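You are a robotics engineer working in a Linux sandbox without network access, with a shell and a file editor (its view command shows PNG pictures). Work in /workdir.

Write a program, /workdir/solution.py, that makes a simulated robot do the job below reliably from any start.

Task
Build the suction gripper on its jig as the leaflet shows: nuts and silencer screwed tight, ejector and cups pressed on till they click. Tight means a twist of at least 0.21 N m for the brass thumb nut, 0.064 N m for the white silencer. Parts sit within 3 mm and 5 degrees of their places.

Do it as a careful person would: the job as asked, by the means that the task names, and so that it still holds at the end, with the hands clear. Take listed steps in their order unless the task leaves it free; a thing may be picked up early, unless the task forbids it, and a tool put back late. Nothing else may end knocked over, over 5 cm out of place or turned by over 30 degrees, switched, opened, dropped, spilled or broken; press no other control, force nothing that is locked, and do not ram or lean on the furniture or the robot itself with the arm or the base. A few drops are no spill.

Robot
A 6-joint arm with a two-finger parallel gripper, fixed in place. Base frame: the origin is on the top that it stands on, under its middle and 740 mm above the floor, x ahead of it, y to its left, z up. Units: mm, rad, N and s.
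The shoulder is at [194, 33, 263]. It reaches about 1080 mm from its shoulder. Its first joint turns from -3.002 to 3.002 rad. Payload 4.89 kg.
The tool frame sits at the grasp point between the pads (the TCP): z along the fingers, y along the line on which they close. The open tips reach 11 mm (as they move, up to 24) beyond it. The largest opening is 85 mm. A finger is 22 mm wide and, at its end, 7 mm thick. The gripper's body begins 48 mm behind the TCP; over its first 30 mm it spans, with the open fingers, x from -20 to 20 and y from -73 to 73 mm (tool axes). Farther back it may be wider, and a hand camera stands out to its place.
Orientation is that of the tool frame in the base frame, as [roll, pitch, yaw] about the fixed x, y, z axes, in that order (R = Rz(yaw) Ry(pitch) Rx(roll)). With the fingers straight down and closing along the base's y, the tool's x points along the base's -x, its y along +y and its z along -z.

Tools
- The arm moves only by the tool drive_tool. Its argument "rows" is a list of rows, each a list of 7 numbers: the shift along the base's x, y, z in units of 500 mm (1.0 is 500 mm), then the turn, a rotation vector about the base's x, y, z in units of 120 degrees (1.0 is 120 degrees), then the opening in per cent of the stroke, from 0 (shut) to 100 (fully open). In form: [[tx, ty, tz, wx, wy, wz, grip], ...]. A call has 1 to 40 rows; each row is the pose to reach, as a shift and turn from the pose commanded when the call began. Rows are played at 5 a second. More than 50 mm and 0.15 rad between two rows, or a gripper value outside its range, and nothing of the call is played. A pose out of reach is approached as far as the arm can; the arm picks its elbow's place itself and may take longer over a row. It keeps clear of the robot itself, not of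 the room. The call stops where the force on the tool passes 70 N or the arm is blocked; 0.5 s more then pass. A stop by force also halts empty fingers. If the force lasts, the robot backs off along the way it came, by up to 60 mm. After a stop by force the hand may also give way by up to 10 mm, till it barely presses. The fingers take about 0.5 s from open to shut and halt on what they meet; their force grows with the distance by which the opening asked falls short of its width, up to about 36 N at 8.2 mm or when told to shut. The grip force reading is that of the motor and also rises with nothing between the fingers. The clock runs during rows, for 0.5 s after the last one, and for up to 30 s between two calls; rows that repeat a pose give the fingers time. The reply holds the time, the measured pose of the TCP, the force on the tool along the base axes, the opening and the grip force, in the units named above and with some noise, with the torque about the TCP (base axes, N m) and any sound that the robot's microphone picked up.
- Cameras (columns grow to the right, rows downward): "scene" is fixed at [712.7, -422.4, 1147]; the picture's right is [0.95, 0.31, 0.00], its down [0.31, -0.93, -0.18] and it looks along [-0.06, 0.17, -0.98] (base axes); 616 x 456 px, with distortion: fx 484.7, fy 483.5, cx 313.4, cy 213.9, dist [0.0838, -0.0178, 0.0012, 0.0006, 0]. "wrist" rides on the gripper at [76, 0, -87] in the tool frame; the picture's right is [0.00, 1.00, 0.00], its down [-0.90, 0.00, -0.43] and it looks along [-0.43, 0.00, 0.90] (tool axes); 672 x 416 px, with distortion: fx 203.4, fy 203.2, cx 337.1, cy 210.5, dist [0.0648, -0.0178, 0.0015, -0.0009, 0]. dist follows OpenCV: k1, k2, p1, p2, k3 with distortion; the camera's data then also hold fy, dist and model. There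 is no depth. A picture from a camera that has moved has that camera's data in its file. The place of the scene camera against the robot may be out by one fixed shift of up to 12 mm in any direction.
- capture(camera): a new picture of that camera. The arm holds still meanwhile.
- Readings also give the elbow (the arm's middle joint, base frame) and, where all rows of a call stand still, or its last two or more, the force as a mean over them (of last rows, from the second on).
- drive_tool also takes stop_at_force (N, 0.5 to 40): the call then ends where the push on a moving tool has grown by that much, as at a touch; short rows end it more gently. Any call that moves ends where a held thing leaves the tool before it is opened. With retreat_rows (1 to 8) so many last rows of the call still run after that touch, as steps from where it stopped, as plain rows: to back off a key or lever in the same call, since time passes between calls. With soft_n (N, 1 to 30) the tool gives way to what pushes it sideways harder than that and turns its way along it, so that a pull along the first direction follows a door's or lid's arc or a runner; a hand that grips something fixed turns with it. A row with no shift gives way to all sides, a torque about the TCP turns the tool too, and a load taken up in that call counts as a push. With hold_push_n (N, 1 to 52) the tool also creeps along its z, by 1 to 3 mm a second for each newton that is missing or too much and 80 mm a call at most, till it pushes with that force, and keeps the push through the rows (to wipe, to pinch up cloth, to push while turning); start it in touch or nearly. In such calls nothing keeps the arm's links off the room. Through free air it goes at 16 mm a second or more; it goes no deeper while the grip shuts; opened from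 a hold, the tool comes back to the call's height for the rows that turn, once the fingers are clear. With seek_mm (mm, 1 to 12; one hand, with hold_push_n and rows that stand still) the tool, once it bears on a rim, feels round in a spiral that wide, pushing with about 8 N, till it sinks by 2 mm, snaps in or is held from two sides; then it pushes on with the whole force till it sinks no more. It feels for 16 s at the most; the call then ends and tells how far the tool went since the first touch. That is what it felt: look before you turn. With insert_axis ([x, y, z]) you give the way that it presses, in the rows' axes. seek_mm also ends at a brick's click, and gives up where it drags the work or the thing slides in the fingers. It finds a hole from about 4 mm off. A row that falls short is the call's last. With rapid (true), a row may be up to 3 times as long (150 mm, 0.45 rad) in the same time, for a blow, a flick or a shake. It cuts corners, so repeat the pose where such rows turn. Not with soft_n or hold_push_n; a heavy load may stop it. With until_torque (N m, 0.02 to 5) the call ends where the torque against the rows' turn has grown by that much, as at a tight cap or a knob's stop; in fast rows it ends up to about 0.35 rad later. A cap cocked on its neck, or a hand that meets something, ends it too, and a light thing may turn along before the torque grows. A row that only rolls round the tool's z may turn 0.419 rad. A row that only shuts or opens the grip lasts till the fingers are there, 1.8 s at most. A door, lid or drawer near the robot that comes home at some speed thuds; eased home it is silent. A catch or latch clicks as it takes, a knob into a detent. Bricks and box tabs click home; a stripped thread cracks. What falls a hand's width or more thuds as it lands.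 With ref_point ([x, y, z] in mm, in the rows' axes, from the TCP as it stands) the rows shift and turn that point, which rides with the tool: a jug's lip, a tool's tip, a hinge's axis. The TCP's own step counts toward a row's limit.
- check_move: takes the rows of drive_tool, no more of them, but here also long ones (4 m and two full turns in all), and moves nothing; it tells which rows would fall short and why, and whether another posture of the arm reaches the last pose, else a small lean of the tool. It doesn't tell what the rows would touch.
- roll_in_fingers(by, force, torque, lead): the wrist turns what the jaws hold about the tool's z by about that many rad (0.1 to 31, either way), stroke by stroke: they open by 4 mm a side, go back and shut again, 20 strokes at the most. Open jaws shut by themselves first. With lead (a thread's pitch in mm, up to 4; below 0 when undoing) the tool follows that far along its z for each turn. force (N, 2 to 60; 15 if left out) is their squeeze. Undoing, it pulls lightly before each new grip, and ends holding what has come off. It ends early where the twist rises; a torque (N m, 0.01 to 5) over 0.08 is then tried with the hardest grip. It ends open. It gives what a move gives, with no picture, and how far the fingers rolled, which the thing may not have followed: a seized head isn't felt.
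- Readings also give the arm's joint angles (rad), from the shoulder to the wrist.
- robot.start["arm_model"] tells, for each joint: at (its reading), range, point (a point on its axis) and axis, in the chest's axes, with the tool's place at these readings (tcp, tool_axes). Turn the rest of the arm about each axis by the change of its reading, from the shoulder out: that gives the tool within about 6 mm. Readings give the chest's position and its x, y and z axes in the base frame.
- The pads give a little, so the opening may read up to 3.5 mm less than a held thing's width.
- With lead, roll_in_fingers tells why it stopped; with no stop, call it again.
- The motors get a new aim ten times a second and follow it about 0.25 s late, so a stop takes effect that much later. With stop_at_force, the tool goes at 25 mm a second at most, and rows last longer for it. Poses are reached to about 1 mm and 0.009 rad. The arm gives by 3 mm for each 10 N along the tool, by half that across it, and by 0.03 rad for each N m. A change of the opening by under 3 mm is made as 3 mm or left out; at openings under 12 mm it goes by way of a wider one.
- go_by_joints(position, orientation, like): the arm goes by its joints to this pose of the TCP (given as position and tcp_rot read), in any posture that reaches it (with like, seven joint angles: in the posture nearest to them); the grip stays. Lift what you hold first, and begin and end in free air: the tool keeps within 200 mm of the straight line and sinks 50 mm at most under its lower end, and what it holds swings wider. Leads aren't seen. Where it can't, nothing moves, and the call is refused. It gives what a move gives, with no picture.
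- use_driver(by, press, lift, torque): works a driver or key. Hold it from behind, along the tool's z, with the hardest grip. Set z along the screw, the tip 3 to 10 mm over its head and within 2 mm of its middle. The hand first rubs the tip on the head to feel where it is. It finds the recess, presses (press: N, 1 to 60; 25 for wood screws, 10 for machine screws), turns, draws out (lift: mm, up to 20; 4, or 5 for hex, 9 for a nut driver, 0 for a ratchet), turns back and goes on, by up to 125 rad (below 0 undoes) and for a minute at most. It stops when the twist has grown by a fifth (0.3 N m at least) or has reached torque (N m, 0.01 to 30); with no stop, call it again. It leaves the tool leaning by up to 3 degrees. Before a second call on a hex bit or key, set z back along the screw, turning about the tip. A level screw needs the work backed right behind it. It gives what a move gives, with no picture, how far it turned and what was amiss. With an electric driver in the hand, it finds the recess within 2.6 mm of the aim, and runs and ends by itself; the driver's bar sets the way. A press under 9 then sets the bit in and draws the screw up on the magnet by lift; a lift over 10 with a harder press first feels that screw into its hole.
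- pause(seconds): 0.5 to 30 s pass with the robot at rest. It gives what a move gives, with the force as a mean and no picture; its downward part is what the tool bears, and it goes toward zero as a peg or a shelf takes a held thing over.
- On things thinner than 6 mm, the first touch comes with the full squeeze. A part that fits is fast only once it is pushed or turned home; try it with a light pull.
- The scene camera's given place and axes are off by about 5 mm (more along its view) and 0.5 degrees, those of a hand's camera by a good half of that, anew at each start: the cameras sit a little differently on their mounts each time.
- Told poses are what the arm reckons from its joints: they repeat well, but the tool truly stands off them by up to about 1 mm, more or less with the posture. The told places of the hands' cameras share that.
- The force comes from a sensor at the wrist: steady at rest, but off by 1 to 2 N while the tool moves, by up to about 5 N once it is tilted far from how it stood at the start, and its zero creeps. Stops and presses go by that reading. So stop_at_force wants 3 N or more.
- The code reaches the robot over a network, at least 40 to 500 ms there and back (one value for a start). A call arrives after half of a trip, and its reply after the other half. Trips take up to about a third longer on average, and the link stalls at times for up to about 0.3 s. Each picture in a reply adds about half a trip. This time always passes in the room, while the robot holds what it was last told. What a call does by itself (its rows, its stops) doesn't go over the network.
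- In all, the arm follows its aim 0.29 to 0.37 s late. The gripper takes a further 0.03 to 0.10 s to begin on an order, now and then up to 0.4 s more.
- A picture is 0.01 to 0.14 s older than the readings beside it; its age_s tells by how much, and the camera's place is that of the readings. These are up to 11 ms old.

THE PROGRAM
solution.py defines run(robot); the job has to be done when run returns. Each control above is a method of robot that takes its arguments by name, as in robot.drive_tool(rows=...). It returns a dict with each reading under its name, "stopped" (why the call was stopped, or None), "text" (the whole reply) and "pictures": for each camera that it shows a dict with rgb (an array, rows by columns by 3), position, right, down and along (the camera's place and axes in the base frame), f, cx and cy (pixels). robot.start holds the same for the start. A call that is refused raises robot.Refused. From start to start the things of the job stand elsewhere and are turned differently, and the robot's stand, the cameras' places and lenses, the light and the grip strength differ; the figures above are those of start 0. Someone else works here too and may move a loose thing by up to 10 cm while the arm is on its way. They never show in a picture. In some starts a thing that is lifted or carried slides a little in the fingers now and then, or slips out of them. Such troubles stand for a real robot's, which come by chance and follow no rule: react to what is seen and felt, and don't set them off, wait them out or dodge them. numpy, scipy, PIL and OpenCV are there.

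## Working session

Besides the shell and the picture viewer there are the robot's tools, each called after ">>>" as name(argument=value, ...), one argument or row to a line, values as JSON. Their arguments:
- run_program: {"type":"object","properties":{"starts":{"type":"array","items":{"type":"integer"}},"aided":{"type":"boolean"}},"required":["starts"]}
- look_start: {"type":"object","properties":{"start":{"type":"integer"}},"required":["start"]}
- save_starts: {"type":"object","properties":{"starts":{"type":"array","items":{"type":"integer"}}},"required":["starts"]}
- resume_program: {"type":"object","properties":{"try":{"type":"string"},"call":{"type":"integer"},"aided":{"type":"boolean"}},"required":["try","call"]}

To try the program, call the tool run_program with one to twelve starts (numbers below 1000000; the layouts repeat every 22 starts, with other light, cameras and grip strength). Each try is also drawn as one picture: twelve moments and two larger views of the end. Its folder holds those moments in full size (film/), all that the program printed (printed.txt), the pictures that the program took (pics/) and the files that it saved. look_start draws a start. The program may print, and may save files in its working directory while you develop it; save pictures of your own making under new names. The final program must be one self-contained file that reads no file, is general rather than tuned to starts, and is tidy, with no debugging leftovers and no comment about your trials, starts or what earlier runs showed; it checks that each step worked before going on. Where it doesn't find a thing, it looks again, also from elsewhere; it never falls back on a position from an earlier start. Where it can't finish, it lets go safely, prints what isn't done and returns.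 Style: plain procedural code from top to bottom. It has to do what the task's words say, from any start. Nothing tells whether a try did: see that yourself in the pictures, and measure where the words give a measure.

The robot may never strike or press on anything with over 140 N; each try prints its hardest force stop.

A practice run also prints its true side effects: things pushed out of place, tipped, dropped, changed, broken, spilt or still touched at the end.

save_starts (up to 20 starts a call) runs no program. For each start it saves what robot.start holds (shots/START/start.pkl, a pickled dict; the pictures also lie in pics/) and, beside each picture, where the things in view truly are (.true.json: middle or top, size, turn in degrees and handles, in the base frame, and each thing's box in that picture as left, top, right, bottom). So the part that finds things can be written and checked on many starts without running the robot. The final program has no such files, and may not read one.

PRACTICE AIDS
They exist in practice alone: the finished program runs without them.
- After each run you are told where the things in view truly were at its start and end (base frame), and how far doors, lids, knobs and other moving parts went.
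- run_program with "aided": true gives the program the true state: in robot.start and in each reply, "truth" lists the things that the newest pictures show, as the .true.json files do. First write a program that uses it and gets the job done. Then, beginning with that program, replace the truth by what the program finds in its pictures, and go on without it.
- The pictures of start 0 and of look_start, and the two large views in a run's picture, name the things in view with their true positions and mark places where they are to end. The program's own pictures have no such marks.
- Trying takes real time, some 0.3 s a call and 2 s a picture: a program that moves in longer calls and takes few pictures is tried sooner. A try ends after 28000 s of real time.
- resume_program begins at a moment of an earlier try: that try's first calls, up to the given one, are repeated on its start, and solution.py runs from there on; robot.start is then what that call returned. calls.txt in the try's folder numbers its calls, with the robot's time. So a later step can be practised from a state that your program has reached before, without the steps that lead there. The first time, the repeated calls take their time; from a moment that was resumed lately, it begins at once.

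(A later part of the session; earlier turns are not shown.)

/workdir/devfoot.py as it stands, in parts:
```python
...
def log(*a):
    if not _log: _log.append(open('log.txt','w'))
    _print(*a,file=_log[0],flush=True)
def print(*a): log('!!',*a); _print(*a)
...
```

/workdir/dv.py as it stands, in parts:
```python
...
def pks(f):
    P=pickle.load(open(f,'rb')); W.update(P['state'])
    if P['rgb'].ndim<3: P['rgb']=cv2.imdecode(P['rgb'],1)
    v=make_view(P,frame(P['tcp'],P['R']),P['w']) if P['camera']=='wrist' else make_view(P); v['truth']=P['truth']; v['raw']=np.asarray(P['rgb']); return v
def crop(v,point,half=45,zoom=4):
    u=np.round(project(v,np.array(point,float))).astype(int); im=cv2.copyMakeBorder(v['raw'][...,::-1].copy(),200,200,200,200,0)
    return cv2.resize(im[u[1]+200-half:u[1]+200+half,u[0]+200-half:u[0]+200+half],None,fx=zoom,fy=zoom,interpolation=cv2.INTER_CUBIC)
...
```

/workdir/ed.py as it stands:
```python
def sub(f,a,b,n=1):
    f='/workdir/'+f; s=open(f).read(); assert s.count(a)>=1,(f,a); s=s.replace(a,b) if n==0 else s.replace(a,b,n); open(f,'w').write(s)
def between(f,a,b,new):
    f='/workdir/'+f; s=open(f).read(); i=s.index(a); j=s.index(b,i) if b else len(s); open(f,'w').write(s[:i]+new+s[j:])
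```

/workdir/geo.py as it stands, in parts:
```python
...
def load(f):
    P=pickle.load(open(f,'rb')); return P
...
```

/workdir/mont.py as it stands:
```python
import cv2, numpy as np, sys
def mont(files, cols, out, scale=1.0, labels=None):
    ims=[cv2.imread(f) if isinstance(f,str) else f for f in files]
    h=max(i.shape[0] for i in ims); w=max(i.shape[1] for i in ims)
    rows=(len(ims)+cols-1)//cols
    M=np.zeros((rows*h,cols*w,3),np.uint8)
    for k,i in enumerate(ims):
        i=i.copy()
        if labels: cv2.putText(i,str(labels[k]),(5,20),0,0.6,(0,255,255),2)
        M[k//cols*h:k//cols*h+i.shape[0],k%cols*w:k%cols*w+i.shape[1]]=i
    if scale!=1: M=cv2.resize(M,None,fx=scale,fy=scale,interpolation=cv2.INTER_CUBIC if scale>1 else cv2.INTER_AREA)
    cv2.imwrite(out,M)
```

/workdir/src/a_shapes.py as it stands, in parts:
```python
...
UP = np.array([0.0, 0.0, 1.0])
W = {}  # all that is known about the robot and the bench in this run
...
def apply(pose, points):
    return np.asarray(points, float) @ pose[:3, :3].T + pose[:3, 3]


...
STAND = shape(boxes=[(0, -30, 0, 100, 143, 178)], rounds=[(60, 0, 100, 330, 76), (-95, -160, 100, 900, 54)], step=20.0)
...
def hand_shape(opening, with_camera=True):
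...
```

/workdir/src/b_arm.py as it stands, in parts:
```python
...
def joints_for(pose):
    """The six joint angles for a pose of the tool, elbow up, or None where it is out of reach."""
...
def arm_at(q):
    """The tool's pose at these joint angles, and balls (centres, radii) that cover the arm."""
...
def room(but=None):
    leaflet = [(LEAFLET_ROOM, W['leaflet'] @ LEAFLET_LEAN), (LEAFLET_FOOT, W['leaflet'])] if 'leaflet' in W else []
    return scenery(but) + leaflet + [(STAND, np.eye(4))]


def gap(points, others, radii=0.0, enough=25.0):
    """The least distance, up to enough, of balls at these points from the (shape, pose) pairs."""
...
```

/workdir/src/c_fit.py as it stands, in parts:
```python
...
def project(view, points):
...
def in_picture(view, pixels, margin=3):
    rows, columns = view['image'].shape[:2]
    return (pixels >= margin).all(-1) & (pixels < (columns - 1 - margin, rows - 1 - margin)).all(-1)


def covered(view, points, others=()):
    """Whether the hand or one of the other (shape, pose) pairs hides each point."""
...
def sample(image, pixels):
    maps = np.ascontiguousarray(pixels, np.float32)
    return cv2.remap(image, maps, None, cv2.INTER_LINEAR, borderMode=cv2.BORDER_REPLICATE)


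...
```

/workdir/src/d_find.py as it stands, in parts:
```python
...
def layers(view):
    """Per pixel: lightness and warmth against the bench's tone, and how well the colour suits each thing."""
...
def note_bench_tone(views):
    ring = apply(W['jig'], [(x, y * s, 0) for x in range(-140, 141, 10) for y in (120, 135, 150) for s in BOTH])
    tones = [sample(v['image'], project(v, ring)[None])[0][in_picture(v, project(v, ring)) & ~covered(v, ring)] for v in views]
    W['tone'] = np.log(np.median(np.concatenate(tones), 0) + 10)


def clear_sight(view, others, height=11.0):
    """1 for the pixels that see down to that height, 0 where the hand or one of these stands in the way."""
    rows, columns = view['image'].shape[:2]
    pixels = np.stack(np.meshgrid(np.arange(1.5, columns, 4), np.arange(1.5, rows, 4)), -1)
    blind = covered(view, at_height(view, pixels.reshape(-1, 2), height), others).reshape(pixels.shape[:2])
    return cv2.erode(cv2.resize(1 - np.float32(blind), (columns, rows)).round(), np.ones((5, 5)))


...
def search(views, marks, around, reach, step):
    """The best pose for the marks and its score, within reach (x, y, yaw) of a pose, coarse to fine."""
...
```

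```bash
cd /workdir; cut -c1-200 runs/033_start0/log.txt | grep -v "every row" | head -30; grep -c "every row" runs/033_start0/log.txt; grep -v "every row" runs/033_start0/log.txt | sed 's/.*(row [0-9]*: //; s/; short.*//' | sort | uniq -c
cat > t30.py <<'EOF'
from dv import *
import re
D=pickle.load(open('runs/033_start0/cm.pkl','rb'))
R=[]
for tool,o,P,t in D:
    m=re.search(r'fall short: row ([\d, ]+)',t); rows=[int(x) for x in m[1].replace(',',' ').split()] if m else []
    last=len(P) in rows
    q=joints_for(tool); _,cc,rr=arm_at(q); hp=apply(tool,hand_shape(o)['points'])
    hs=gap(hp,[(STAND,np.eye(4))],enough=200.)
    ha=(np.linalg.norm(hp[:,None]-cc[:35],axis=2)-rr[:35]).min()
    ws=gap(cc[35:],[(STAND,np.eye(4))],rr[35:],200.); fs=gap(cc[21:35],[(STAND,np.eye(4))],rr[21:35],200.)
    wu=(np.linalg.norm(cc[35:,None]-cc[:16],axis=2)-rr[:16]-rr[35:,None]).min()
    R.append((len(rows)>0,last,hs,ha,ws,fs,wu,*q,len(rows),len(P),rows[0] if rows else 0))
R=np.array(R); np.save('cm.npy',R)
print(R[:,0].sum(),R[:,1].sum(),len(R))
for r in R[R[:,0]>0][:70]: print(r[:2],r[2:7].round(0),r[7:13].round(2),r[13:])
EOF
python3 t30.py
```

```text
11 1.0 0.2s would fall short: row 10, 11 (row 10: the arm would meet the robot's body; short by 30.0 mm and 0.0 rad; another posture of the arm reaches the last pose)
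13 2.7 0.3s would fall short: row 10, 11, 12 (row 10: the arm would meet the robot's body; short by 38.0 mm and 0.209 rad; another posture of the arm reaches the last pose)
19 4.2 0.3s would fall short: row 17 (row 17: the arm would meet the robot's body; short by 10.0 mm and 0.14 rad; another posture of the arm reaches the last pose)
21 0.8 0.4s would fall short: row 16, 17, 18, 19, 20, 21 (row 16: the arm would meet the robot's body; short by 22.0 mm and 0.052 rad; another posture of the arm reaches the last pose)
10 0.9 0.1s would fall short: row 9, 10 (row 9: the arm would meet the robot's body; short by 47.0 mm and 0.0 rad; another posture of the arm reaches the last pose)
8 0.6 0.2s would fall short: row 7, 8 (row 7: the arm would meet the robot's body; short by 28.0 mm and 0.0 rad; another posture of the arm reaches the last pose)
20 1.7 0.4s would fall short: row 17, 18 (row 17: the arm would meet the robot's body; short by 11.0 mm and 0.035 rad; another posture of the arm reaches the last pose)
18 1.0 0.3s would fall short: row 15, 16, 17, 18 (row 15: the arm would meet the robot's body; short by 34.0 mm and 0.07 rad; another posture of the arm reaches the last pose)
15 3.3 0.2s would fall short: row 15 (row 15: the arm would meet the robot's body; short by 24.0 mm and 0.0 rad; no clear posture reaches the last pose from here; it does with the tool turned by [0.19
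14 2.9 0.4s would fall short: row 10, 11, 12, 13, 14 (row 10: the arm would meet the robot's body; short by 45.0 mm and 0.209 rad; another posture of the arm reaches the last pose)
20 1.3 0.3s would fall short: row 17, 18, 19, 20 (row 17: the arm would meet the robot's body; short by 8.0 mm and 0.017 rad; no clear posture reaches the last pose from here; it does with the tool tu
7 0.4 0.2s would fall short: row 7 (row 7: the arm would meet the robot's body; short by 39.0 mm and 0.0 rad; no clear posture reaches the last pose from here; it does with the tool turned by [-0.105,
7 0.5 0.1s would fall short: row 7 (row 7: the arm would meet the robot's body; short by 50.0 mm and 0.0 rad; no clear posture reaches the last pose from here; it does with the tool turned by [0.227, 
8 0.8 0.1s would fall short: row 8 (row 8: the arm would meet the robot's body; short by 31.0 mm and 0.0 rad; no clear posture reaches the last pose from here; it does with the tool turned by [-0.122,
14 0.8 0.2s would fall short: row 14 (row 14: the arm would meet the robot's body; short by 9.0 mm and 0.0 rad; no clear posture reaches the last pose from here; it does with the tool turned by [-0.17
13 2.7 0.2s would fall short: row 13 (row 13: the arm would meet the robot's body; short by 35.0 mm and 0.0 rad; no clear posture reaches the last pose from here; it does with the tool turned by [0.15
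14 1.2 0.2s would fall short: row 14 (row 14: the arm would meet the robot's body; short by 9.0 mm and 0.0 rad; no clear posture reaches the last pose from here; it does with the tool turned by [-0.10
21 2.4 0.2s would fall short: row 20, 21 (row 20: the arm would meet the robot's body; short by 4.0 mm and 0.0 rad; another posture of the arm reaches the last pose)
11 1.0 0.1s would fall short: row 11 (row 11: the arm would meet the robot's body; short by 11.0 mm and 0.0 rad; no clear posture reaches the last pose from here; it does with the tool turned by [0.14
18 3.8 0.2s would fall short: row 18 (row 18: the arm would meet the robot's body; short by 6.0 mm and 0.0 rad; another posture of the arm reaches the last pose)
21 0.2 0.4s would fall short: row 18, 19, 20 (row 18: the arm would meet the robot's body; short by 19.0 mm and 0.017 rad; another posture of the arm reaches the last pose)
679
     21 the arm would meet the robot's body
21.0 17.0 700
[1. 1.] [ 25.  -9. 107. 101. 143.] [-1.19  0.62  2.31  2.17  2.3  -0.62] [ 2. 11. 10.]
[1. 0.] [37. 26. 17.  3. -3.] [ 1.11  0.13  2.77  2.85  2.28 -1.51] [ 3. 13. 10.]
[1. 0.] [191.  51. 162.  -7. 220.] [-1.92  0.64  1.93  2.06  2.    2.51] [ 1. 19. 17.]
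[1. 1.] [139.  42.  22.   7.   8.] [1.12 0.02 2.74 3.24 2.17 0.83] [ 6. 21. 16.]
[1. 1.] [181.  98.  82.  -6. 175.] [-1.9   0.63  2.18  2.3   0.83 -2.26] [ 2. 10.  9.]
[1. 1.] [ 6. 44. 39. 42. 30.] [-1.53  0.31  2.67  2.82  1.84 -1.04] [2. 8. 7.]
[1. 0.] [113.  67.  38.  27.  30.] [ 0.65 -0.09  2.68  2.59  1.57  2.31] [ 2. 20. 17.]
[1. 1.] [32. 54. 18. 11. 15.] [ 0.85 -0.17  2.72  2.47  1.9   1.81] [ 4. 18. 15.]
[1. 1.] [172.  84.   8.   3.  33.] [-0.99  0.95  2.69  4.19  1.05  2.46] [ 1. 15. 15.]
[1. 1.] [71. 29. 31. 17. 18.] [ 1.36  0.    2.71  2.69  2.25 -1.53] [ 5. 14. 10.]
[1. 1.] [200.   1. 200. 200. 197.] [0.78 0.74 2.1  2.9  2.61 1.5 ] [ 4. 20. 17.]
[1. 1.] [11. 67. 22. 24. 10.] [-1.61  0.33  2.73  3.06  1.57 -2.02] [1. 7. 7.]
[1. 1.] [ 6. 52. 44. 38. 20.] [-1.38  0.5   2.71  3.28  1.96 -1.76] [1. 7. 7.]
[1. 1.] [ 4. 45. 53. 47. 31.] [-1.15  0.59  2.68  3.34  2.18 -1.68] [1. 8. 8.]
[1. 1.] [101.  33.  -4.  -8.  51.] [1.2  0.97 2.64 4.14 2.11 0.72] [ 1. 14. 14.]
[1. 1.] [17. 36. 60. 54. 33.] [-0.91  0.48  2.67  2.97  2.41  1.81] [ 1. 13. 13.]
[1. 1.] [200. 105.   2.   5.  52.] [-0.78  0.98  2.64  3.97  0.56 -1.16] [ 1. 14. 14.]
[1. 1.] [164.  80.  16.  10.  -1.] [-0.18  0.59  2.78  3.61  1.26  2.26] [ 2. 21. 20.]
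[1. 1.] [ 14.  -0. 142.  81. 138.] [-1.31  0.33  2.33  1.93  2.23 -0.6 ] [ 1. 11. 11.]
[1. 1.] [139.  73.   9.   3.  35.] [-1.19  0.93  2.67  4.19  1.28  2.74] [ 1. 18. 18.]
[1. 0.] [85. 72. 49. 39. 42.] [ 0.67 -0.16  2.64  2.36  1.45  0.74] [ 3. 21. 18.]
```

```bash
cd /workdir && for f in $(grep -l "spine does not go in" runs/030*/log.txt); do echo $f; grep -B52 -A30 "spine does not go in" $f | cut -c1-170 | awk 'NR<=24 || NR>=50'; done
```

```text
runs/030_start76/log.txt
      #133 drive 1  t355.5 p[387.3, -218.2, 45.4] F[0.2, 0.4, -0.2] w56.4/0.1
      #134 drive 4 [6] t357.3 p[387.7, -218.1, 25.2] F[-0.1, 0.1, 0.2] w56.4/0.0
      #135 drive 3  t359.1 p[387.6, -217.8, 25.2] F[-0.2, 0.4, 0.3] w44.0/37.7
      #136 drive 3  t360.7 p[388.0, -218.2, 74.8] F[0.0, 0.1, -5.1] w44.0/37.8
  picked w44.0 in_hand [ 0.1  0.  25.5] y-180.0 ax[ 0. -0. -1.]
      #137 drive 9  t363.6 p[600.4, -60.2, 105.1] F[0.0, -0.4, -4.6] w44.0/37.8
      #138 drive 1  t364.8 p[600.2, -60.4, 105.7] F[-0.3, -0.4, -5.0] w44.0/37.8
      #139 capture
  in_hand moved [-0.4 -0.1  0. ] [ 0.  -0.1 -0.2] 
  feel spine [599.4 -60.7  65.5] y179.9 ax[-0.  0. -1.]
      #140 drive 1  t366.6 p[599.5, -56.7, 83.5] F[-0.2, 0.1, -4.8] w44.0/37.6
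      #141 drive 8 [3.5] t369.0 p[599.9, -56.5, 76.5] F[-1.4, 0.3, 2.5] w44.0/37.2 stopped in row 8: FORCE
      #142 drive 14 [3.5] t371.7 p[599.3, -61.1, 76.3] F[-0.4, 0.3, -2.4] w44.0/37.4 stopped in row 9: FORCE
      #143 drive 14 [3.5] t374.3 p[599.9, -60.2, 76.2] F[-0.8, -0.1, -2.5] w44.0/37.4 stopped in row 9: FORCE
      #144 drive 14 [3.5] t377.0 p[598.9, -60.3, 76.5] F[0.6, -0.1, -3.2] w44.0/37.5 stopped in row 9: FORCE
      #145 drive 14 [3.5] t379.5 p[600.0, -61.5, 76.4] F[-0.5, -0.2, -2.5] w44.0/37.1 stopped in row 9: FORCE
      #146 drive 14 [3.5] t382.0 p[598.6, -61.0, 76.2] F[0.4, 0.0, -2.8] w44.0/37.7 stopped in row 8: FORCE
      #147 drive 14 [3.5] t384.6 p[600.0, -60.9, 76.4] F[0.0, 0.2, -2.1] w44.0/38.1 stopped in row 9: FORCE
      #148 drive 14 [3.5] t387.2 p[599.7, -59.9, 76.4] F[-0.1, 0.0, -2.5] w44.0/38.2 stopped in row 9: FORCE
      #149 drive 14 [3.5] t389.8 p[598.5, -59.5, 76.4] F[0.4, 0.2, -2.3] w44.0/37.8 stopped in row 9: FORCE
      #150 drive 14 [3.5] t392.5 p[598.9, -61.5, 76.5] F[0.2, 0.4, -2.4] w44.0/37.0 stopped in row 9: FORCE
      #151 drive 14 [3.5] t395.0 p[600.7, -60.7, 76.4] F[0.1, 0.0, -2.6] w44.0/37.4 stopped in row 9: FORCE
      #152 drive 14 [3.5] t397.6 p[599.8, -58.7, 76.7] F[0.1, 0.2, -4.8] w44.0/37.9 stopped in row 9: FORCE
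      #153 drive 14 [3.5] t400.1 p[598.1, -60.7, 76.5] F[0.0, 0.3, -2.4] w44.0/37.2 stopped in row 8: FORCE
      #179 drive 14 [3.5] t467.9 p[601.6, -60.9, 76.2] F[-0.2, 0.0, -2.4] w44.0/37.4 stopped in row 9: FORCE
      #180 drive 14 [3.5] t470.5 p[597.9, -58.7, 76.7] F[-0.3, 0.0, -4.8] w44.0/37.8 stopped in row 9: FORCE
      #181 drive 14 [3.5] t473.0 p[599.1, -61.6, 76.3] F[-0.6, 0.7, -2.7] w44.0/37.4 stopped in row 8: FORCE
!! Trying again: the spine does not go in.
      #182 drive 5  t475.0 p[599.1, -61.6, 126.4] F[-0.6, 0.3, -5.0] w44.0/37.4
      #183 drive 9  t478.1 p[390.5, -211.1, 75.8] F[0.4, 0.3, -4.6] w44.0/37.0
      #184 drive 1  t479.3 p[390.6, -210.9, 75.8] F[0.5, 0.3, -4.7] w44.0/37.5
      #185 capture
  in_hand moved [ 0.1 -0.3  0. ] [ 0.1  0.  -0. ] 
      #186 drive 1  t481.1 p[390.0, -210.3, 56.1] F[-0.4, -0.1, -4.7] w44.0/37.4
      #187 drive 5 [5] t483.1 p[390.5, -210.6, 33.8] F[0.2, 0.2, -4.7] w44.0/37.8
      #188 drive 10 [3.5] t485.7 p[390.6, -210.3, 25.2] F[-1.0, 0.7, -3.5] w44.0/37.9 stopped in row 9: FORCE
  let go spine [ 390.3 -210.8   -0.3] y-29.9 ax[0.01 0.   1.  ] tool ax [-0.01 -0.   -1.  ]
      #189 drive 3  t487.5 p[390.6, -210.4, 25.2] F[-0.1, 0.2, -0.4] w54.5/0.1
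      #190 drive 3  t489.1 p[390.2, -210.6, 75.0] F[0.0, 0.2, -0.4] w54.5/0.1
      #191 drive 3  t491.0 p[385.5, -207.7, 103.2] F[-0.1, 0.1, -0.5] w85.3/0.1
      #192 drive 1  t492.2 p[385.6, -207.8, 103.1] F[-0.4, 0.1, -0.5] w85.3/0.0
      #193 capture
      #194 drive 16  t497.1 p[388.5, -216.3, 103.0] F[-0.5, 0.6, -0.1] w85.3/0.0
      #195 drive 1  t498.3 p[388.5, -216.3, 103.0] F[-0.6, 0.4, 0.0] w85.3/0.0
      #196 capture
  scan: spine[ 359 -192   19] T0 0.64=0.80*0.56 
  pick spine[ 359 -192   19] T0 0.64=0.80*0.56  tool [ 358.5 -192.3   25.2] y149.9 ax[ 0.  0. -1.] open 56
      #197 drive 16  t508.3 p[358.5, -192.6, 75.0] F[-0.1, 0.0, 0.2] w56.4/0.2
      #198 drive 1  t509.5 p[358.6, -192.6, 75.1] F[-0.2, 0.1, 0.3] w56.4/0.1
      #199 capture
  colour spine 0.70 [ 358.6 -192.3   -0.1] y149.9 ax[-0.  0.  1.] 
      #200 drive 1  t511.5 p[358.3, -192.2, 45.3] F[0.2, 0.3, 0.2] w56.4/0.0
      #201 drive 4 [6] t513.2 p[358.4, -192.1, 25.7] F[-0.3, 0.4, 0.2] w56.4/0.0
      #202 drive 3  t515.0 p[358.3, -192.3, 25.3] F[-0.1, -0.3, -0.2] w44.0/37.3
      #203 drive 3  t516.6 p[358.1, -191.5, 75.5] F[-0.1, 0.1, -5.1] w44.0/37.0
  picked w44.0 in_hand [-0.1  0.  25.4] y0.0 ax[-0. -0. -1.]
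      #204 drive 9  t519.5 p[599.0, -60.7, 105.5] F[-0.6, -0.1, -4.7] w44.0/36.8
      #205 drive 1  t520.8 p[598.9, -60.9, 105.5] F[-0.8, -0.2, -4.7] w44.0/37.1
```

```bash
cd /workdir && for f in $(grep -l "did not click" runs/030*/log.txt); do echo $f; grep -B26 -A6 "did not click" $f | cut -c1-190 ; done; grep -h "in after" runs/030*/log.txt | awk '{print $3}' | sort -n | uniq -c
```

```text
runs/030_start76/log.txt
  colour cup 0.85 [977.2 -91.5   8.2] y-0.9 ax[0. 0. 1.] err[-0.8 -0.5 -0.2] T0
      #569 drive 1  t1637.9 p[976.5, -91.7, 64.9] F[-0.5, -0.6, -0.1] w52.4/0.0
      #570 drive 1  t1639.1 p[977.4, -91.1, 64.8] F[-0.2, 0.0, 0.2] w52.4/0.1
      #571 drive 4 [6] t1640.9 p[977.5, -91.8, 44.9] F[-0.6, 0.0, 0.5] w52.4/0.0
      #572 drive 3  t1642.7 p[977.5, -91.9, 46.0] F[-0.6, 0.3, 2.9] w25.6/32.8
      #573 drive 3  t1644.3 p[976.6, -91.5, 94.6] F[-0.4, 0.1, -0.6] w25.6/32.8
  picked w25.6 in_hand [-0.3  0.  37.8] y-129.2 ax[ 0. -0. -1.]
      #574 drive 9  t1647.4 p[693.3, -141.2, 168.5] F[-0.4, 0.3, 0.0] w25.6/32.7
      #575 drive 1  t1648.6 p[693.5, -141.1, 168.3] F[-0.1, 0.1, -0.1] w25.6/32.6
      #576 capture
  in_hand moved [-0.1  0.   0. ] [0. 0. 0.] err[-0.3  0.1  0.1] T1
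  feel cup [ 693.8 -141.4  129.8] y-144.3 ax[-0. -0. -1.]
      #577 drive 1  t1650.3 p[690.9, -138.9, 147.0] F[-0.4, -0.2, 0.3] w25.6/32.7
      #578 drive 8 [3.5] t1652.6 p[690.7, -138.8, 139.9] F[0.0, 0.3, 0.9] w25.6/33.1 stopped in row 8: FORCE
      #579 drive 13 [3.5] t1655.2 p[693.9, -141.4, 140.2] F[-0.3, 0.3, 0.6] w25.6/33.3 stopped in row 9: FORCE
      #580 drive 3 [10, 3.5] t1667.4 p[697.1, -139.1, 130.8] F[-0.7, 0.5, 2.2] w38.4/37.5 the tool went since the first touch: [2.9, 2.5, -9.0] stopped in row 3: it sank and bears again, or 
  in after 4 calls at [3.3 2.3 1. ]
      #581 drive 14 [28] t1671.2 p[697.3, -139.4, 129.0] F[-1.3, 1.2, 2.6] w38.4/37.5 stopped in row 14: FORCE
      #582 drive 1  t1672.4 p[697.3, -139.5, 128.7] F[-2.2, 0.8, 7.2] w38.4/38.2
      #583 drive 1  t1673.6 p[697.4, -139.5, 128.6] F[-3.8, 1.6, 12.1] w38.4/37.8
      #584 drive 1  t1674.8 p[697.4, -139.5, 128.5] F[-4.6, 1.9, 14.6] w38.4/38.0
      #585 drive 1  t1676.0 p[697.4, -139.6, 128.5] F[-6.0, 2.3, 18.9] w38.4/37.5
      #586 drive 1  t1677.2 p[697.5, -139.6, 128.5] F[-7.0, 3.0, 23.5] w38.4/37.6
      #587 drive 1  t1678.4 p[697.3, -139.4, 128.6] F[-2.5, 0.4, 9.9] w38.4/37.8
      #588 drive 1  t1679.7 p[697.4, -139.4, 128.8] F[-1.4, 1.0, 4.0] w38.4/37.3
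      #589 drive 1  t1680.8 p[697.3, -139.3, 129.0] F[-0.8, 0.7, 1.2] w38.4/37.6
!! Trying again: the cup did not click.
      #590 drive 5  t1682.8 p[697.0, -139.1, 178.3] F[-0.6, -0.1, -0.3] w38.4/38.0
      #591 drive 6  t1685.6 p[689.5, -240.5, 86.5] F[-0.3, 0.3, -0.5] w38.4/37.3
      #592 drive 1  t1686.8 p[689.5, -240.5, 86.5] F[-0.3, 0.0, -0.2] w38.4/38.1
      #593 capture
  in_hand moved [ 4.1 -0.1 -2.4] [ 0.   6.2 -0. ] err[-1.2 -0.8  0.6] T6
      #594 drive 1  t1688.5 p[690.0, -240.4, 64.7] F[-0.6, -0.3, 0.5] w38.4/37.5
runs/030_start81/log.txt
  colour cup 0.87 [749.4 544.7  -0.1] y0.3 ax[0. 0. 1.] err[-0.6  0.7 -0.5] T0
      #539 drive 1  t1359.6 p[749.6, 545.1, 56.6] F[0.3, -0.4, 0.9] w52.0/0.0
      #540 drive 4 [6] t1361.2 p[749.8, 544.9, 35.6] F[0.8, -0.5, 1.4] w52.0/0.0
      #541 drive 3  t1363.5 p[750.0, 545.2, 37.5] F[0.2, -1.4, 3.2] w26.0/31.3
      #542 drive 3  t1364.8 p[749.4, 545.1, 86.0] F[0.8, -1.5, 0.3] w25.5/31.4
  picked w25.5 in_hand [ 0.4  0.  37.6] y164.9 ax[ 0. -0. -1.]
      #543 drive 11  t1368.7 p[371.0, 540.7, 168.0] F[0.5, -1.2, 0.8] w36.1/34.9
      #544 drive 1  t1369.6 p[371.0, 540.7, 168.0] F[0.5, -1.2, 1.0] w36.1/34.7
      #545 capture
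  in_hand moved [-0.3 -0.  -0. ] [-0.  0. -0.] err[-0.2  2.8 10. ] T13
  feel cup [370.8 540.6 129.6] y-179.9 ax[-0.  0. -1.]
      #546 drive 1  t1370.9 p[371.2, 544.7, 150.6] F[-1.7, -2.8, 12.9] w36.1/34.7
      #547 drive 8 [3.5] t1372.1 p[371.7, 545.4, 150.8] F[0.7, -0.7, 2.1] w36.1/34.2 stopped in row 3: FORCE
      #548 drive 13 [3.5] t1374.2 p[370.1, 539.9, 151.6] F[0.8, -0.5, 0.8] w36.3/34.4 stopped in row 7: FORCE
      #549 drive 3 [10, 3.5] t1381.1 p[371.9, 534.5, 141.1] F[0.8, -0.8, 1.7] w36.3/34.5 the tool went since the first touch: [1.8, -5.7, -10.0] stopped in row 3: it sank and bears again, or
  in after 4 calls at [ 1.1 -6.1 11.5]
      #550 drive 14 [28] t1384.2 p[372.2, 534.8, 141.0] F[-0.1, -1.6, 3.7] w36.3/35.2 stopped in row 12: FORCE
      #551 drive 1  t1385.2 p[372.1, 534.8, 140.8] F[-0.3, -2.0, 5.9] w36.3/35.3
      #552 drive 1  t1386.2 p[372.2, 534.9, 140.8] F[-0.9, -3.3, 11.1] w36.3/34.9
      #553 drive 1  t1387.1 p[372.4, 535.0, 140.7] F[-1.3, -3.9, 15.4] w36.3/34.3
      #554 drive 1  t1388.0 p[372.5, 534.9, 140.7] F[-0.3, -4.9, 19.7] w36.3/34.9
      #555 drive 1  t1389.0 p[372.7, 535.1, 140.6] F[-0.8, -5.7, 24.2] w36.3/34.4
      #556 drive 1  t1389.9 p[372.7, 534.8, 140.8] F[1.4, -0.9, 10.4] w36.3/35.0
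      #557 drive 1  t1390.9 p[372.3, 534.8, 140.9] F[2.1, -0.8, 3.9] w36.3/35.0
      #558 drive 1  t1391.8 p[372.2, 534.8, 140.9] F[1.9, -1.0, 4.3] w36.3/35.1
      #559 drive 1  t1392.8 p[372.3, 534.7, 141.2] F[0.9, -0.9, 1.9] w36.3/35.0
!! Trying again: the cup did not click.
      #560 drive 5  t1394.6 p[371.7, 534.6, 191.1] F[0.9, -1.1, -0.2] w36.3/34.9
      #561 drive 11  t1398.4 p[572.6, 332.5, 87.6] F[0.8, -0.9, -0.3] w36.8/34.4
      #562 drive 1  t1399.4 p[572.4, 332.4, 87.8] F[0.6, -1.1, -0.4] w36.8/34.5
      #563 capture
  in_hand moved [ 0.2 -0.  -0. ] [-0. -0. -0.] err[2.1 3.6 9.8] T16
      #564 drive 1  t1400.7 p[572.4, 332.6, 67.3] F[0.9, -0.6, -0.4] w36.8/34.7
     68 3
     28 4
      3 5
      1 6
      2 7
      1 12
      1 13
      1 15
      1 16
      1 17
      1 26
      1 47
```

```bash
cd /workdir && grep -A12 "== mount silencer" runs/030_start66/log.txt | grep capture | head -3; cat > t31.py <<'EOF'
from dv import *
import re
ims=[]
def show(run):
    L=open(f'runs/{run}/log.txt').read().split('\n'); i=[k for k,l in enumerate(L) if l.startswith('== mount silencer')]
    if not i: return
    caps=[int(re.match(r'\s+#(\d+)',l)[1]) for l in L[i[0]:] if 'capture' in l][:2]
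    row=[]
    for n in caps:
        v=pks(f'runs/{run}/v{n:04d}.pkl'); t=[t for t in v['truth'] if 'silencer' in t['name']]
        if not t: continue
        c=np.array(t[0]['centre']); u=np.round(project(v,c)).astype(int)
        im=crop(v,c,32,3); Ly=cv2.copyMakeBorder(layers(v)['silencer'],200,200,200,200,0)[u[1]+168:u[1]+232,u[0]+168:u[0]+232]
        row+=[im,cv2.cvtColor(cv2.resize(np.uint8(Ly*255),None,fx=3,fy=3),cv2.COLOR_GRAY2BGR)]
        r,g,b=np.log(v['image'][u[1],u[0]]+10)-W['tone']; print(run,n,v['image'][u[1],u[0]].round(),np.exp(W['tone']).round()-10,'light %.2f warm %.2f'%((r+g+b)/3,r-b))
    if len(row)==4: ims.append(np.hstack(row))
for r in ['030_start66','030_start73','030_start76','030_start79','030_start80','030_start81','030_start86','026_start45']: show(r)
ims+=[np.zeros_like(ims[0])]*(len(ims)%2)
cv2.imwrite('v/sil.png',np.hstack([np.vstack(ims[::2]),np.vstack(ims[1::2])]))
EOF
python3 t31.py
```

```text
      #313 capture
      #316 capture
      #319 capture
030_start66 313 [216. 223. 216.] [192. 191. 177.] light 0.15 warm -0.08
030_start66 316 [237. 244. 238.] [192. 191. 177.] light 0.24 warm -0.08
030_start73 423 [158. 147. 130.] [181. 167. 143.] light -0.11 warm -0.04
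030_start73 426 [190. 182. 171.] [181. 167. 143.] light 0.10 warm -0.13
030_start79 386 [193. 173. 154.] [191. 164. 133.] light 0.07 warm -0.13
030_start79 389 [203. 182. 163.] [191. 164. 133.] light 0.12 warm -0.13
030_start80 484 [255. 255. 247.] [223. 214. 181.] light 0.20 warm -0.17
030_start80 487 [249. 249. 243.] [223. 214. 181.] light 0.18 warm -0.17
030_start81 334 [209. 215. 216.] [199. 200. 183.] light 0.09 warm -0.11
030_start81 337 [204. 213. 211.] [199. 200. 183.] light 0.07 warm -0.11
030_start86 387 [218. 213. 206.] [166. 153. 132.] light 0.33 warm -0.15
030_start86 390 [189. 184. 175.] [166. 153. 132.] light 0.19 warm -0.14
026_start45 697 [208. 213. 213.] [177. 174. 158.] light 0.21 warm -0.13
026_start45 700 [181. 185. 183.] [177. 174. 158.] light 0.07 warm -0.12
```

View /workdir/v/sil.png

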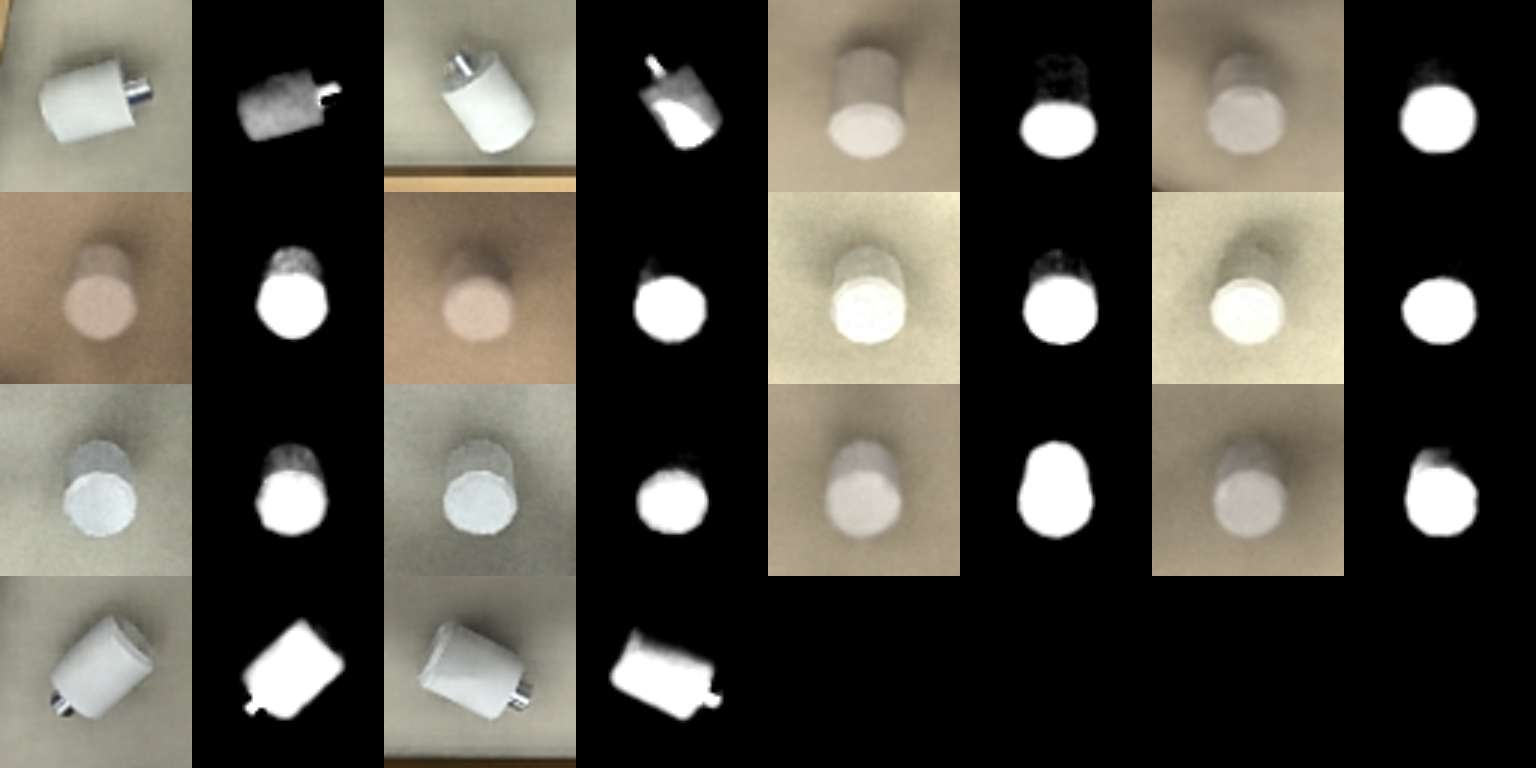

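```bash
cd /workdir && cat > t32.py <<'EOF'
from dv import *
import re
for run in ['030_start66','030_start68','030_start73','030_start76','030_start78','030_start79','030_start80','030_start81','030_start84','030_start86','026_start45','026_start51','026_start57']:
    F=sorted(glob.glob(f'runs/{run}/v*.pkl'))[8:60:3]; Q=[]; S=[]
    for f in F:
        v=pks(f); r,g,b=np.moveaxis(np.log(v['image']+10)-W['tone'],2,0); light=(r+g+b)/3; warm=r-b; yel=g-(r+b)/2
        m=(abs(warm)<.07)&(abs(yel)<.04)&(light>-.25)&(clear_sight(v,room())>0)
        m=cv2.erode(np.uint8(m),np.ones((15,15)))>0
        if m.sum()>20000: Q.append(np.r_[np.percentile(warm[m],(1,50,99)),np.percentile(light[m],(50,99))])
        for t in v['truth'] or []:
            if 'silencer' in t['name']:
                u=project(v,np.array(t['centre'])+(0,0,8.))
                if in_picture(v,u) and not covered(v,np.array([t['centre']],float),room()[:2])[0]: S.append((warm[int(u[1]),int(u[0])],light[int(u[1]),int(u[0])]))
    Q=np.array(Q); print(run,'bench warm',Q[:,:3].mean(0).round(3).tolist(),'min1%%%.3f'%Q[:,0].min(),'light',Q[:,3:].mean(0),'sil',np.percentile(S,(25,50,75),axis=0).T.round(2).tolist() if S else '')
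EOF
python3 t32.py
```

```text
030_start66 bench warm [-0.007, 0.038, 0.057] min1%-0.056 light [0.01 0.16] sil [[-0.09, -0.09, -0.08], [0.21, 0.25, 0.27]]
030_start68 bench warm [-0.033, 0.002, 0.022] min1%-0.058 light [0.03 0.14] sil [[-0.14, -0.13, -0.12], [0.09, 0.23, 0.25]]
030_start73 bench warm [-0.029, 0.001, 0.024] min1%-0.056 light [-0.02  0.14] sil [[-0.18, -0.17, -0.15], [0.2, 0.33, 0.39]]
030_start76 bench warm [-0.038, -0.007, 0.015] min1%-0.055 light [-0.02  0.14] sil [[-0.15, -0.15, -0.14], [0.29, 0.31, 0.33]]
030_start78 bench warm [-0.039, -0.008, 0.024] min1%-0.050 light [0.03 0.18] sil [[-0.23, -0.19, -0.17], [0.36, 0.4, 0.45]]
030_start79 bench warm [-0.034, -0.001, 0.032] min1%-0.059 light [-0.    0.16] sil [[-0.14, -0.12, -0.11], [-0.03, 0.05, 0.22]]
030_start80 bench warm [-0.033, -0.0, 0.021] min1%-0.056 light [0.02 0.1 ] sil [[-0.2, -0.2, -0.2], [0.2, 0.21, 0.21]]
030_start81 bench warm [-0.026, 0.007, 0.026] min1%-0.055 light [0.02 0.13] sil [[-0.11, -0.09, -0.08], [0.22, 0.25, 0.26]]
030_start84 bench warm [-0.026, 0.043, 0.065] min1%-0.048 light [-0.05  0.13] sil [[-0.1, -0.09, -0.08], [0.28, 0.33, 0.36]]
030_start86 bench warm [-0.027, 0.017, 0.045] min1%-0.054 light [0.03 0.18] sil [[-0.17, -0.16, -0.14], [0.3, 0.36, 0.39]]
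026_start45 bench warm [-0.034, -0.004, 0.013] min1%-0.060 light [0.04 0.18] sil [[-0.13, -0.12, -0.12], [0.34, 0.36, 0.39]]
026_start51 bench warm [-0.029, 0.001, 0.03] min1%-0.052 light [-0.03  0.14] sil [[-0.2, -0.18, -0.16], [0.23, 0.35, 0.36]]
026_start57 bench warm [-0.027, 0.004, 0.026] min1%-0.048 light [-0.03  0.11] sil [[-0.13, -0.11, -0.1], [0.05, 0.06, 0.2]]
```

```bash
cd /workdir && cat > t33.py <<'EOF'
from dv import *
ims=[]
for run in ['030_start66','030_start84','030_start81']:
    F=sorted(glob.glob(f'runs/{run}/v*.pkl')); row=[]
    for f in (F[2],F[4],F[7]):
        v=pks(f); pks(F[15]); r,g,b=np.moveaxis(np.log(v['image']+10)-W['tone'],2,0)
        w=cv2.applyColorMap(np.uint8(np.clip((r-b)/.15*127+128,0,255)),cv2.COLORMAP_JET)
        row.append(cv2.resize(w,None,fx=.6,fy=.6))
    row.append(cv2.resize(v['raw'][...,::-1],None,fx=.6,fy=.6)); ims.append(np.hstack(row))
cv2.imwrite('v/warm.png',np.vstack(ims))
EOF
python3 t33.py
```

```text
(no output)
```

View /workdir/v/warm.png

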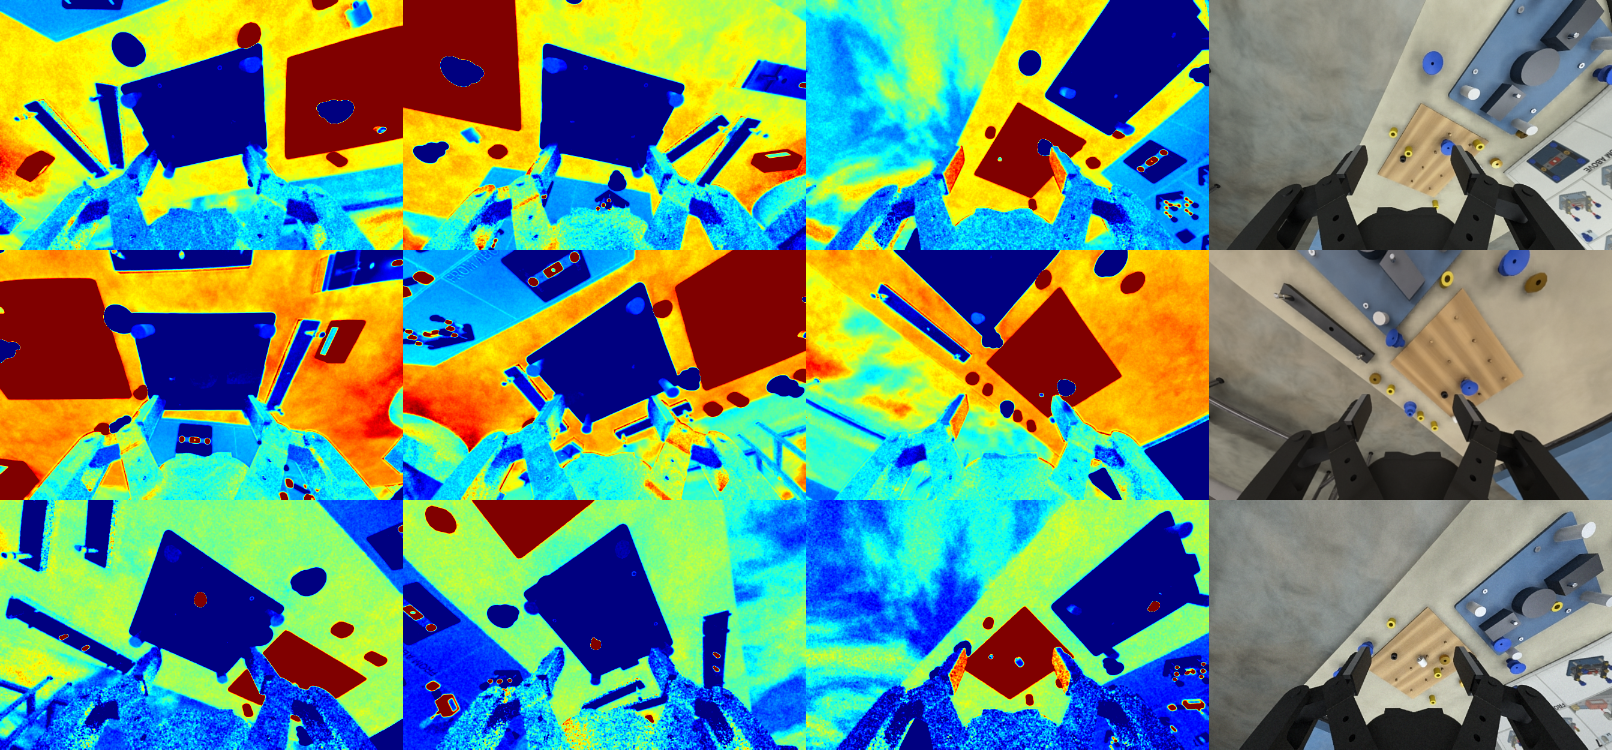

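```bash
cd /workdir && rm -rf src_old4 && cp -r src src_old4 && python3 - <<'EOF'
from ed import *
between('src/d_find.py','def note_bench_tone','def clear_sight','''def note_bench_tone(views):
    """Takes the bench's colour from a ring close around the jig."""
    ring = apply(W['jig'], [(x, y, 0) for x in range(-160, 161, 10) for y in range(-130, 131, 10) if abs(x) > 135 or abs(y) > 115])
    ring = ring[[gap(point[None] + UP, room()) > 3 for point in ring]]
    tones = [sample(v['image'], project(v, ring)[None])[0][in_picture(v, project(v, ring)) & ~covered(v, ring, room())] for v in views]
    tones = np.log(np.concatenate(tones) + 10)
    light = tones.mean(1, keepdims=True)
    W['tone'] = np.median(light) + np.median(tones - light, 0)


''')
EOF
cat > t34.py <<'EOF'
from dv import *
import os
for run in sorted(os.listdir('runs')):
    if run[:3] not in('022','023','026','030'): continue
    F=sorted(glob.glob(f'runs/{run}/v*.pkl'))
    if len(F)<14: continue
    V=[pks(f) for f in F[:5]]; pks(F[12]); old=W['tone']; W['things']=[]
    note_bench_tone(V[2:5]); new=W['tone']; L=W.pop('leaflet'); B=W.pop('board'); note_bench_tone(V[1:2]); hi=W['tone']; Q=[]
    for f in F[5:14]:
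        v=pks(f); r,g,b=np.moveaxis(np.log(v['image']+10)-new,2,0); light=(r+g+b)/3; warm=r-b; yel=g-(r+b)/2
        m=(abs(warm)<.07)&(abs(yel)<.04)&(light>-.25)&(clear_sight(v,room())>0); m=cv2.erode(np.uint8(m),np.ones((15,15)))>0
        Q.append(np.c_[warm[m],light[m]][::20])
    w=lambda t:'%.3f'%(t[0]-t[2]-new[0]+new[2])
    print(run,'old-new warm',w(old),'light %.2f'%(old-new).mean(),'high',w(hi),'bench vs new',np.median(np.concatenate(Q),0).round(3).tolist())
EOF
python3 t34.py
```

```text
026_start45 old-new warm 0.007 light 0.02 high -0.002 bench vs new [0.004000000189989805, 0.1340000033378601]
026_start51 old-new warm 0.001 light 0.06 high -0.008 bench vs new [-0.0, 0.023000000044703484]
026_start57 old-new warm -0.004 light 0.09 high -0.001 bench vs new [-0.003000000026077032, 0.05000000074505806]
030_start66 old-new warm -0.038 light 0.08 high -0.004 bench vs new [0.0, 0.11100000143051147]
030_start68 old-new warm -0.000 light 0.04 high -0.004 bench vs new [-0.0020000000949949026, 0.07699999958276749]
030_start73 old-new warm 0.001 light 0.07 high -0.008 bench vs new [-0.0020000000949949026, 0.12600000202655792]
030_start76 old-new warm 0.006 light 0.05 high 0.001 bench vs new [-0.0, 0.03400000184774399]
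030_start78 old-new warm 0.006 light 0.01 high -0.015 bench vs new [-0.0010000000474974513, 0.0689999982714653]
030_start79 old-new warm 0.003 light 0.09 high 0.001 bench vs new [-0.0, 0.06400000303983688]
030_start80 old-new warm 0.006 light 0.09 high 0.001 bench vs new [0.003000000026077032, 0.12700000405311584]
030_start81 old-new warm -0.002 light 0.05 high -0.004 bench vs new [0.003000000026077032, 0.039000000804662704]
030_start84 old-new warm -0.058 light 0.10 high -0.004 bench vs new [-0.0010000000474974513, 0.08100000023841858]
030_start86 old-new warm -0.023 light 0.03 high -0.001 bench vs new [-0.0010000000474974513, 0.10899999737739563]
```

```bash
cd /workdir && python3 - <<'EOF'
from ed import *
sub('src/d_find.py',"np.median(light) + np.median(tones - light, 0)","np.percentile(light, 75) + np.median(tones - light, 0)")
EOF
python3 t34.py | cut -c1-75; grep -n "W\['tone'\]\|note_bench" src/*.py | cut -c1-140; cat t20.py sbench.py
```

```text
026_start45 old-new warm 0.007 light -0.08 high -0.002 bench vs new [0.0040
026_start51 old-new warm 0.001 light -0.03 high -0.008 bench vs new [-0.0, 
026_start57 old-new warm -0.004 light -0.02 high -0.001 bench vs new [-0.00
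030_start66 old-new warm -0.038 light -0.05 high -0.004 bench vs new [0.002
030_start68 old-new warm -0.000 light -0.03 high -0.004 bench vs new [-0.00
030_start73 old-new warm 0.001 light -0.03 high -0.008 bench vs new [-0.002
030_start76 old-new warm 0.006 light -0.04 high 0.001 bench vs new [0.00100
030_start78 old-new warm 0.006 light -0.09 high -0.015 bench vs new [-0.001
030_start79 old-new warm 0.003 light -0.02 high 0.001 bench vs new [0.0, -0
030_start80 old-new warm 0.006 light -0.04 high 0.001 bench vs new [0.00499
030_start81 old-new warm -0.002 light -0.01 high -0.004 bench vs new [0.004
030_start84 old-new warm -0.058 light -0.07 high -0.004 bench vs new [0.001
030_start86 old-new warm -0.023 light -0.08 high -0.001 bench vs new [-0.00
src/d_find.py:14:    if view.get('tone') is not W['tone']:
src/d_find.py:15:        red, green, blue = np.moveaxis(np.log(view['image'] + 10) - W['tone'], 2, 0).astype(np.float32)
src/d_find.py:21:        view['tone'], view['layers'] = W['tone'], {
src/d_find.py:32:def note_bench_tone(views):
src/d_find.py:39:    W['tone'] = np.percentile(light, 75) + np.median(tones - light, 0)
src/f_handle.py:13:    W['tone'] = np.log(np.median(scene['image'], (0, 1)) + 10)
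src/f_handle.py:17:    note_bench_tone([scene])
src/f_handle.py:21:    note_bench_tone([high])
src/f_handle.py:30:    note_bench_tone(views[1:])
from dv import *
def tell(truth,t):
    m=middle_of(t); c=[x for x in truth or [] if x['name'].endswith(t['kind']) and np.linalg.norm(x['centre']-m)<30]
    d=f"{t['kind']}{m.round().astype(int)} T{np.degrees(tilt_of(t['pose'])):.0f} {t['score']:.2f}={t['colour']:.2f}*{t['share']:.2f}"
    if not c: return 'FALSE '+d
    x=min(c,key=lambda x:np.linalg.norm(x['centre']-m)); return d+f" err{(m-x['centre']).round(1)} T{x['tilt']}"
def rescan(run,ns,place,reach=70):
    V=[pks(f'runs/{run}/v{n:04d}.pkl') for n in ns]; old=list(W['things']); t0=time.time(); scan(V,flat(*place),(reach,reach))
    print('%.1fs'%(time.time()-t0),' | '.join(tell(V[-1]['truth'],t) for t in W['things'] if not any(t is x for x in old))); return V
from t20 import *
import re
for run in sys.argv[1:]:
    L=open(f'runs/{run}/log.txt').read().split('\n'); caps=[]
    for l in L:
        m=re.match(r'\s+#(\d+) capture',l)
        if m: caps.append(int(m[1]))
        elif l.startswith('  scan'): break
    V=[pks(f'runs/{run}/v{n:04d}.pkl') for n in caps[2:]]
    T={x['name']+str(np.round(x['centre'])):x for v in V for x in v['truth'] or [] if x['name'].split()[-1] in SHAPES}.values()
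    board,_=find_board(V); W['board'], _ = max((fit(BOARD, board @ flat(0, 0, 0, yaw), V, LYING) for yaw in (0, np.pi)), key=lambda found: found[1])
    W['things']=[]; t0=time.time(); scan(V,W['jig']@flat(50,0),(620,330)); out=[]; good=[]
    for t in W['things']:
        c=[x for x in T if x['name'].endswith(t['kind']) and np.linalg.norm(x['centre']-middle_of(t))<20]
        if not c: out.append('FALSE %s%s %.2f'%(t['kind'],middle_of(t).round(),t['score']))
        else:
            good.append(t['score']); e=np.linalg.norm(c[0]['centre']-middle_of(t)); d=np.degrees(tilt_of(t['pose']))-c[0]['tilt']
            if e>4 or abs(d)>10 or t['score']<.3: out.append('%s T%d err %.0f dT %.0f %.2f'%(t['kind'],c[0]['tilt'],e,d,t['score']))
    for x in T:
        if not any(x['name'].endswith(t['kind']) and np.linalg.norm(x['centre']-middle_of(t))<20 for t in W['things']): out.append('MISSING %s %s'%(x['name'],x['centre']))
    print(run,len(V),'%.0fs'%(time.time()-t0),len(good),'mean %.2f'%np.mean(good),*out,sep=' | ',flush=True)
```

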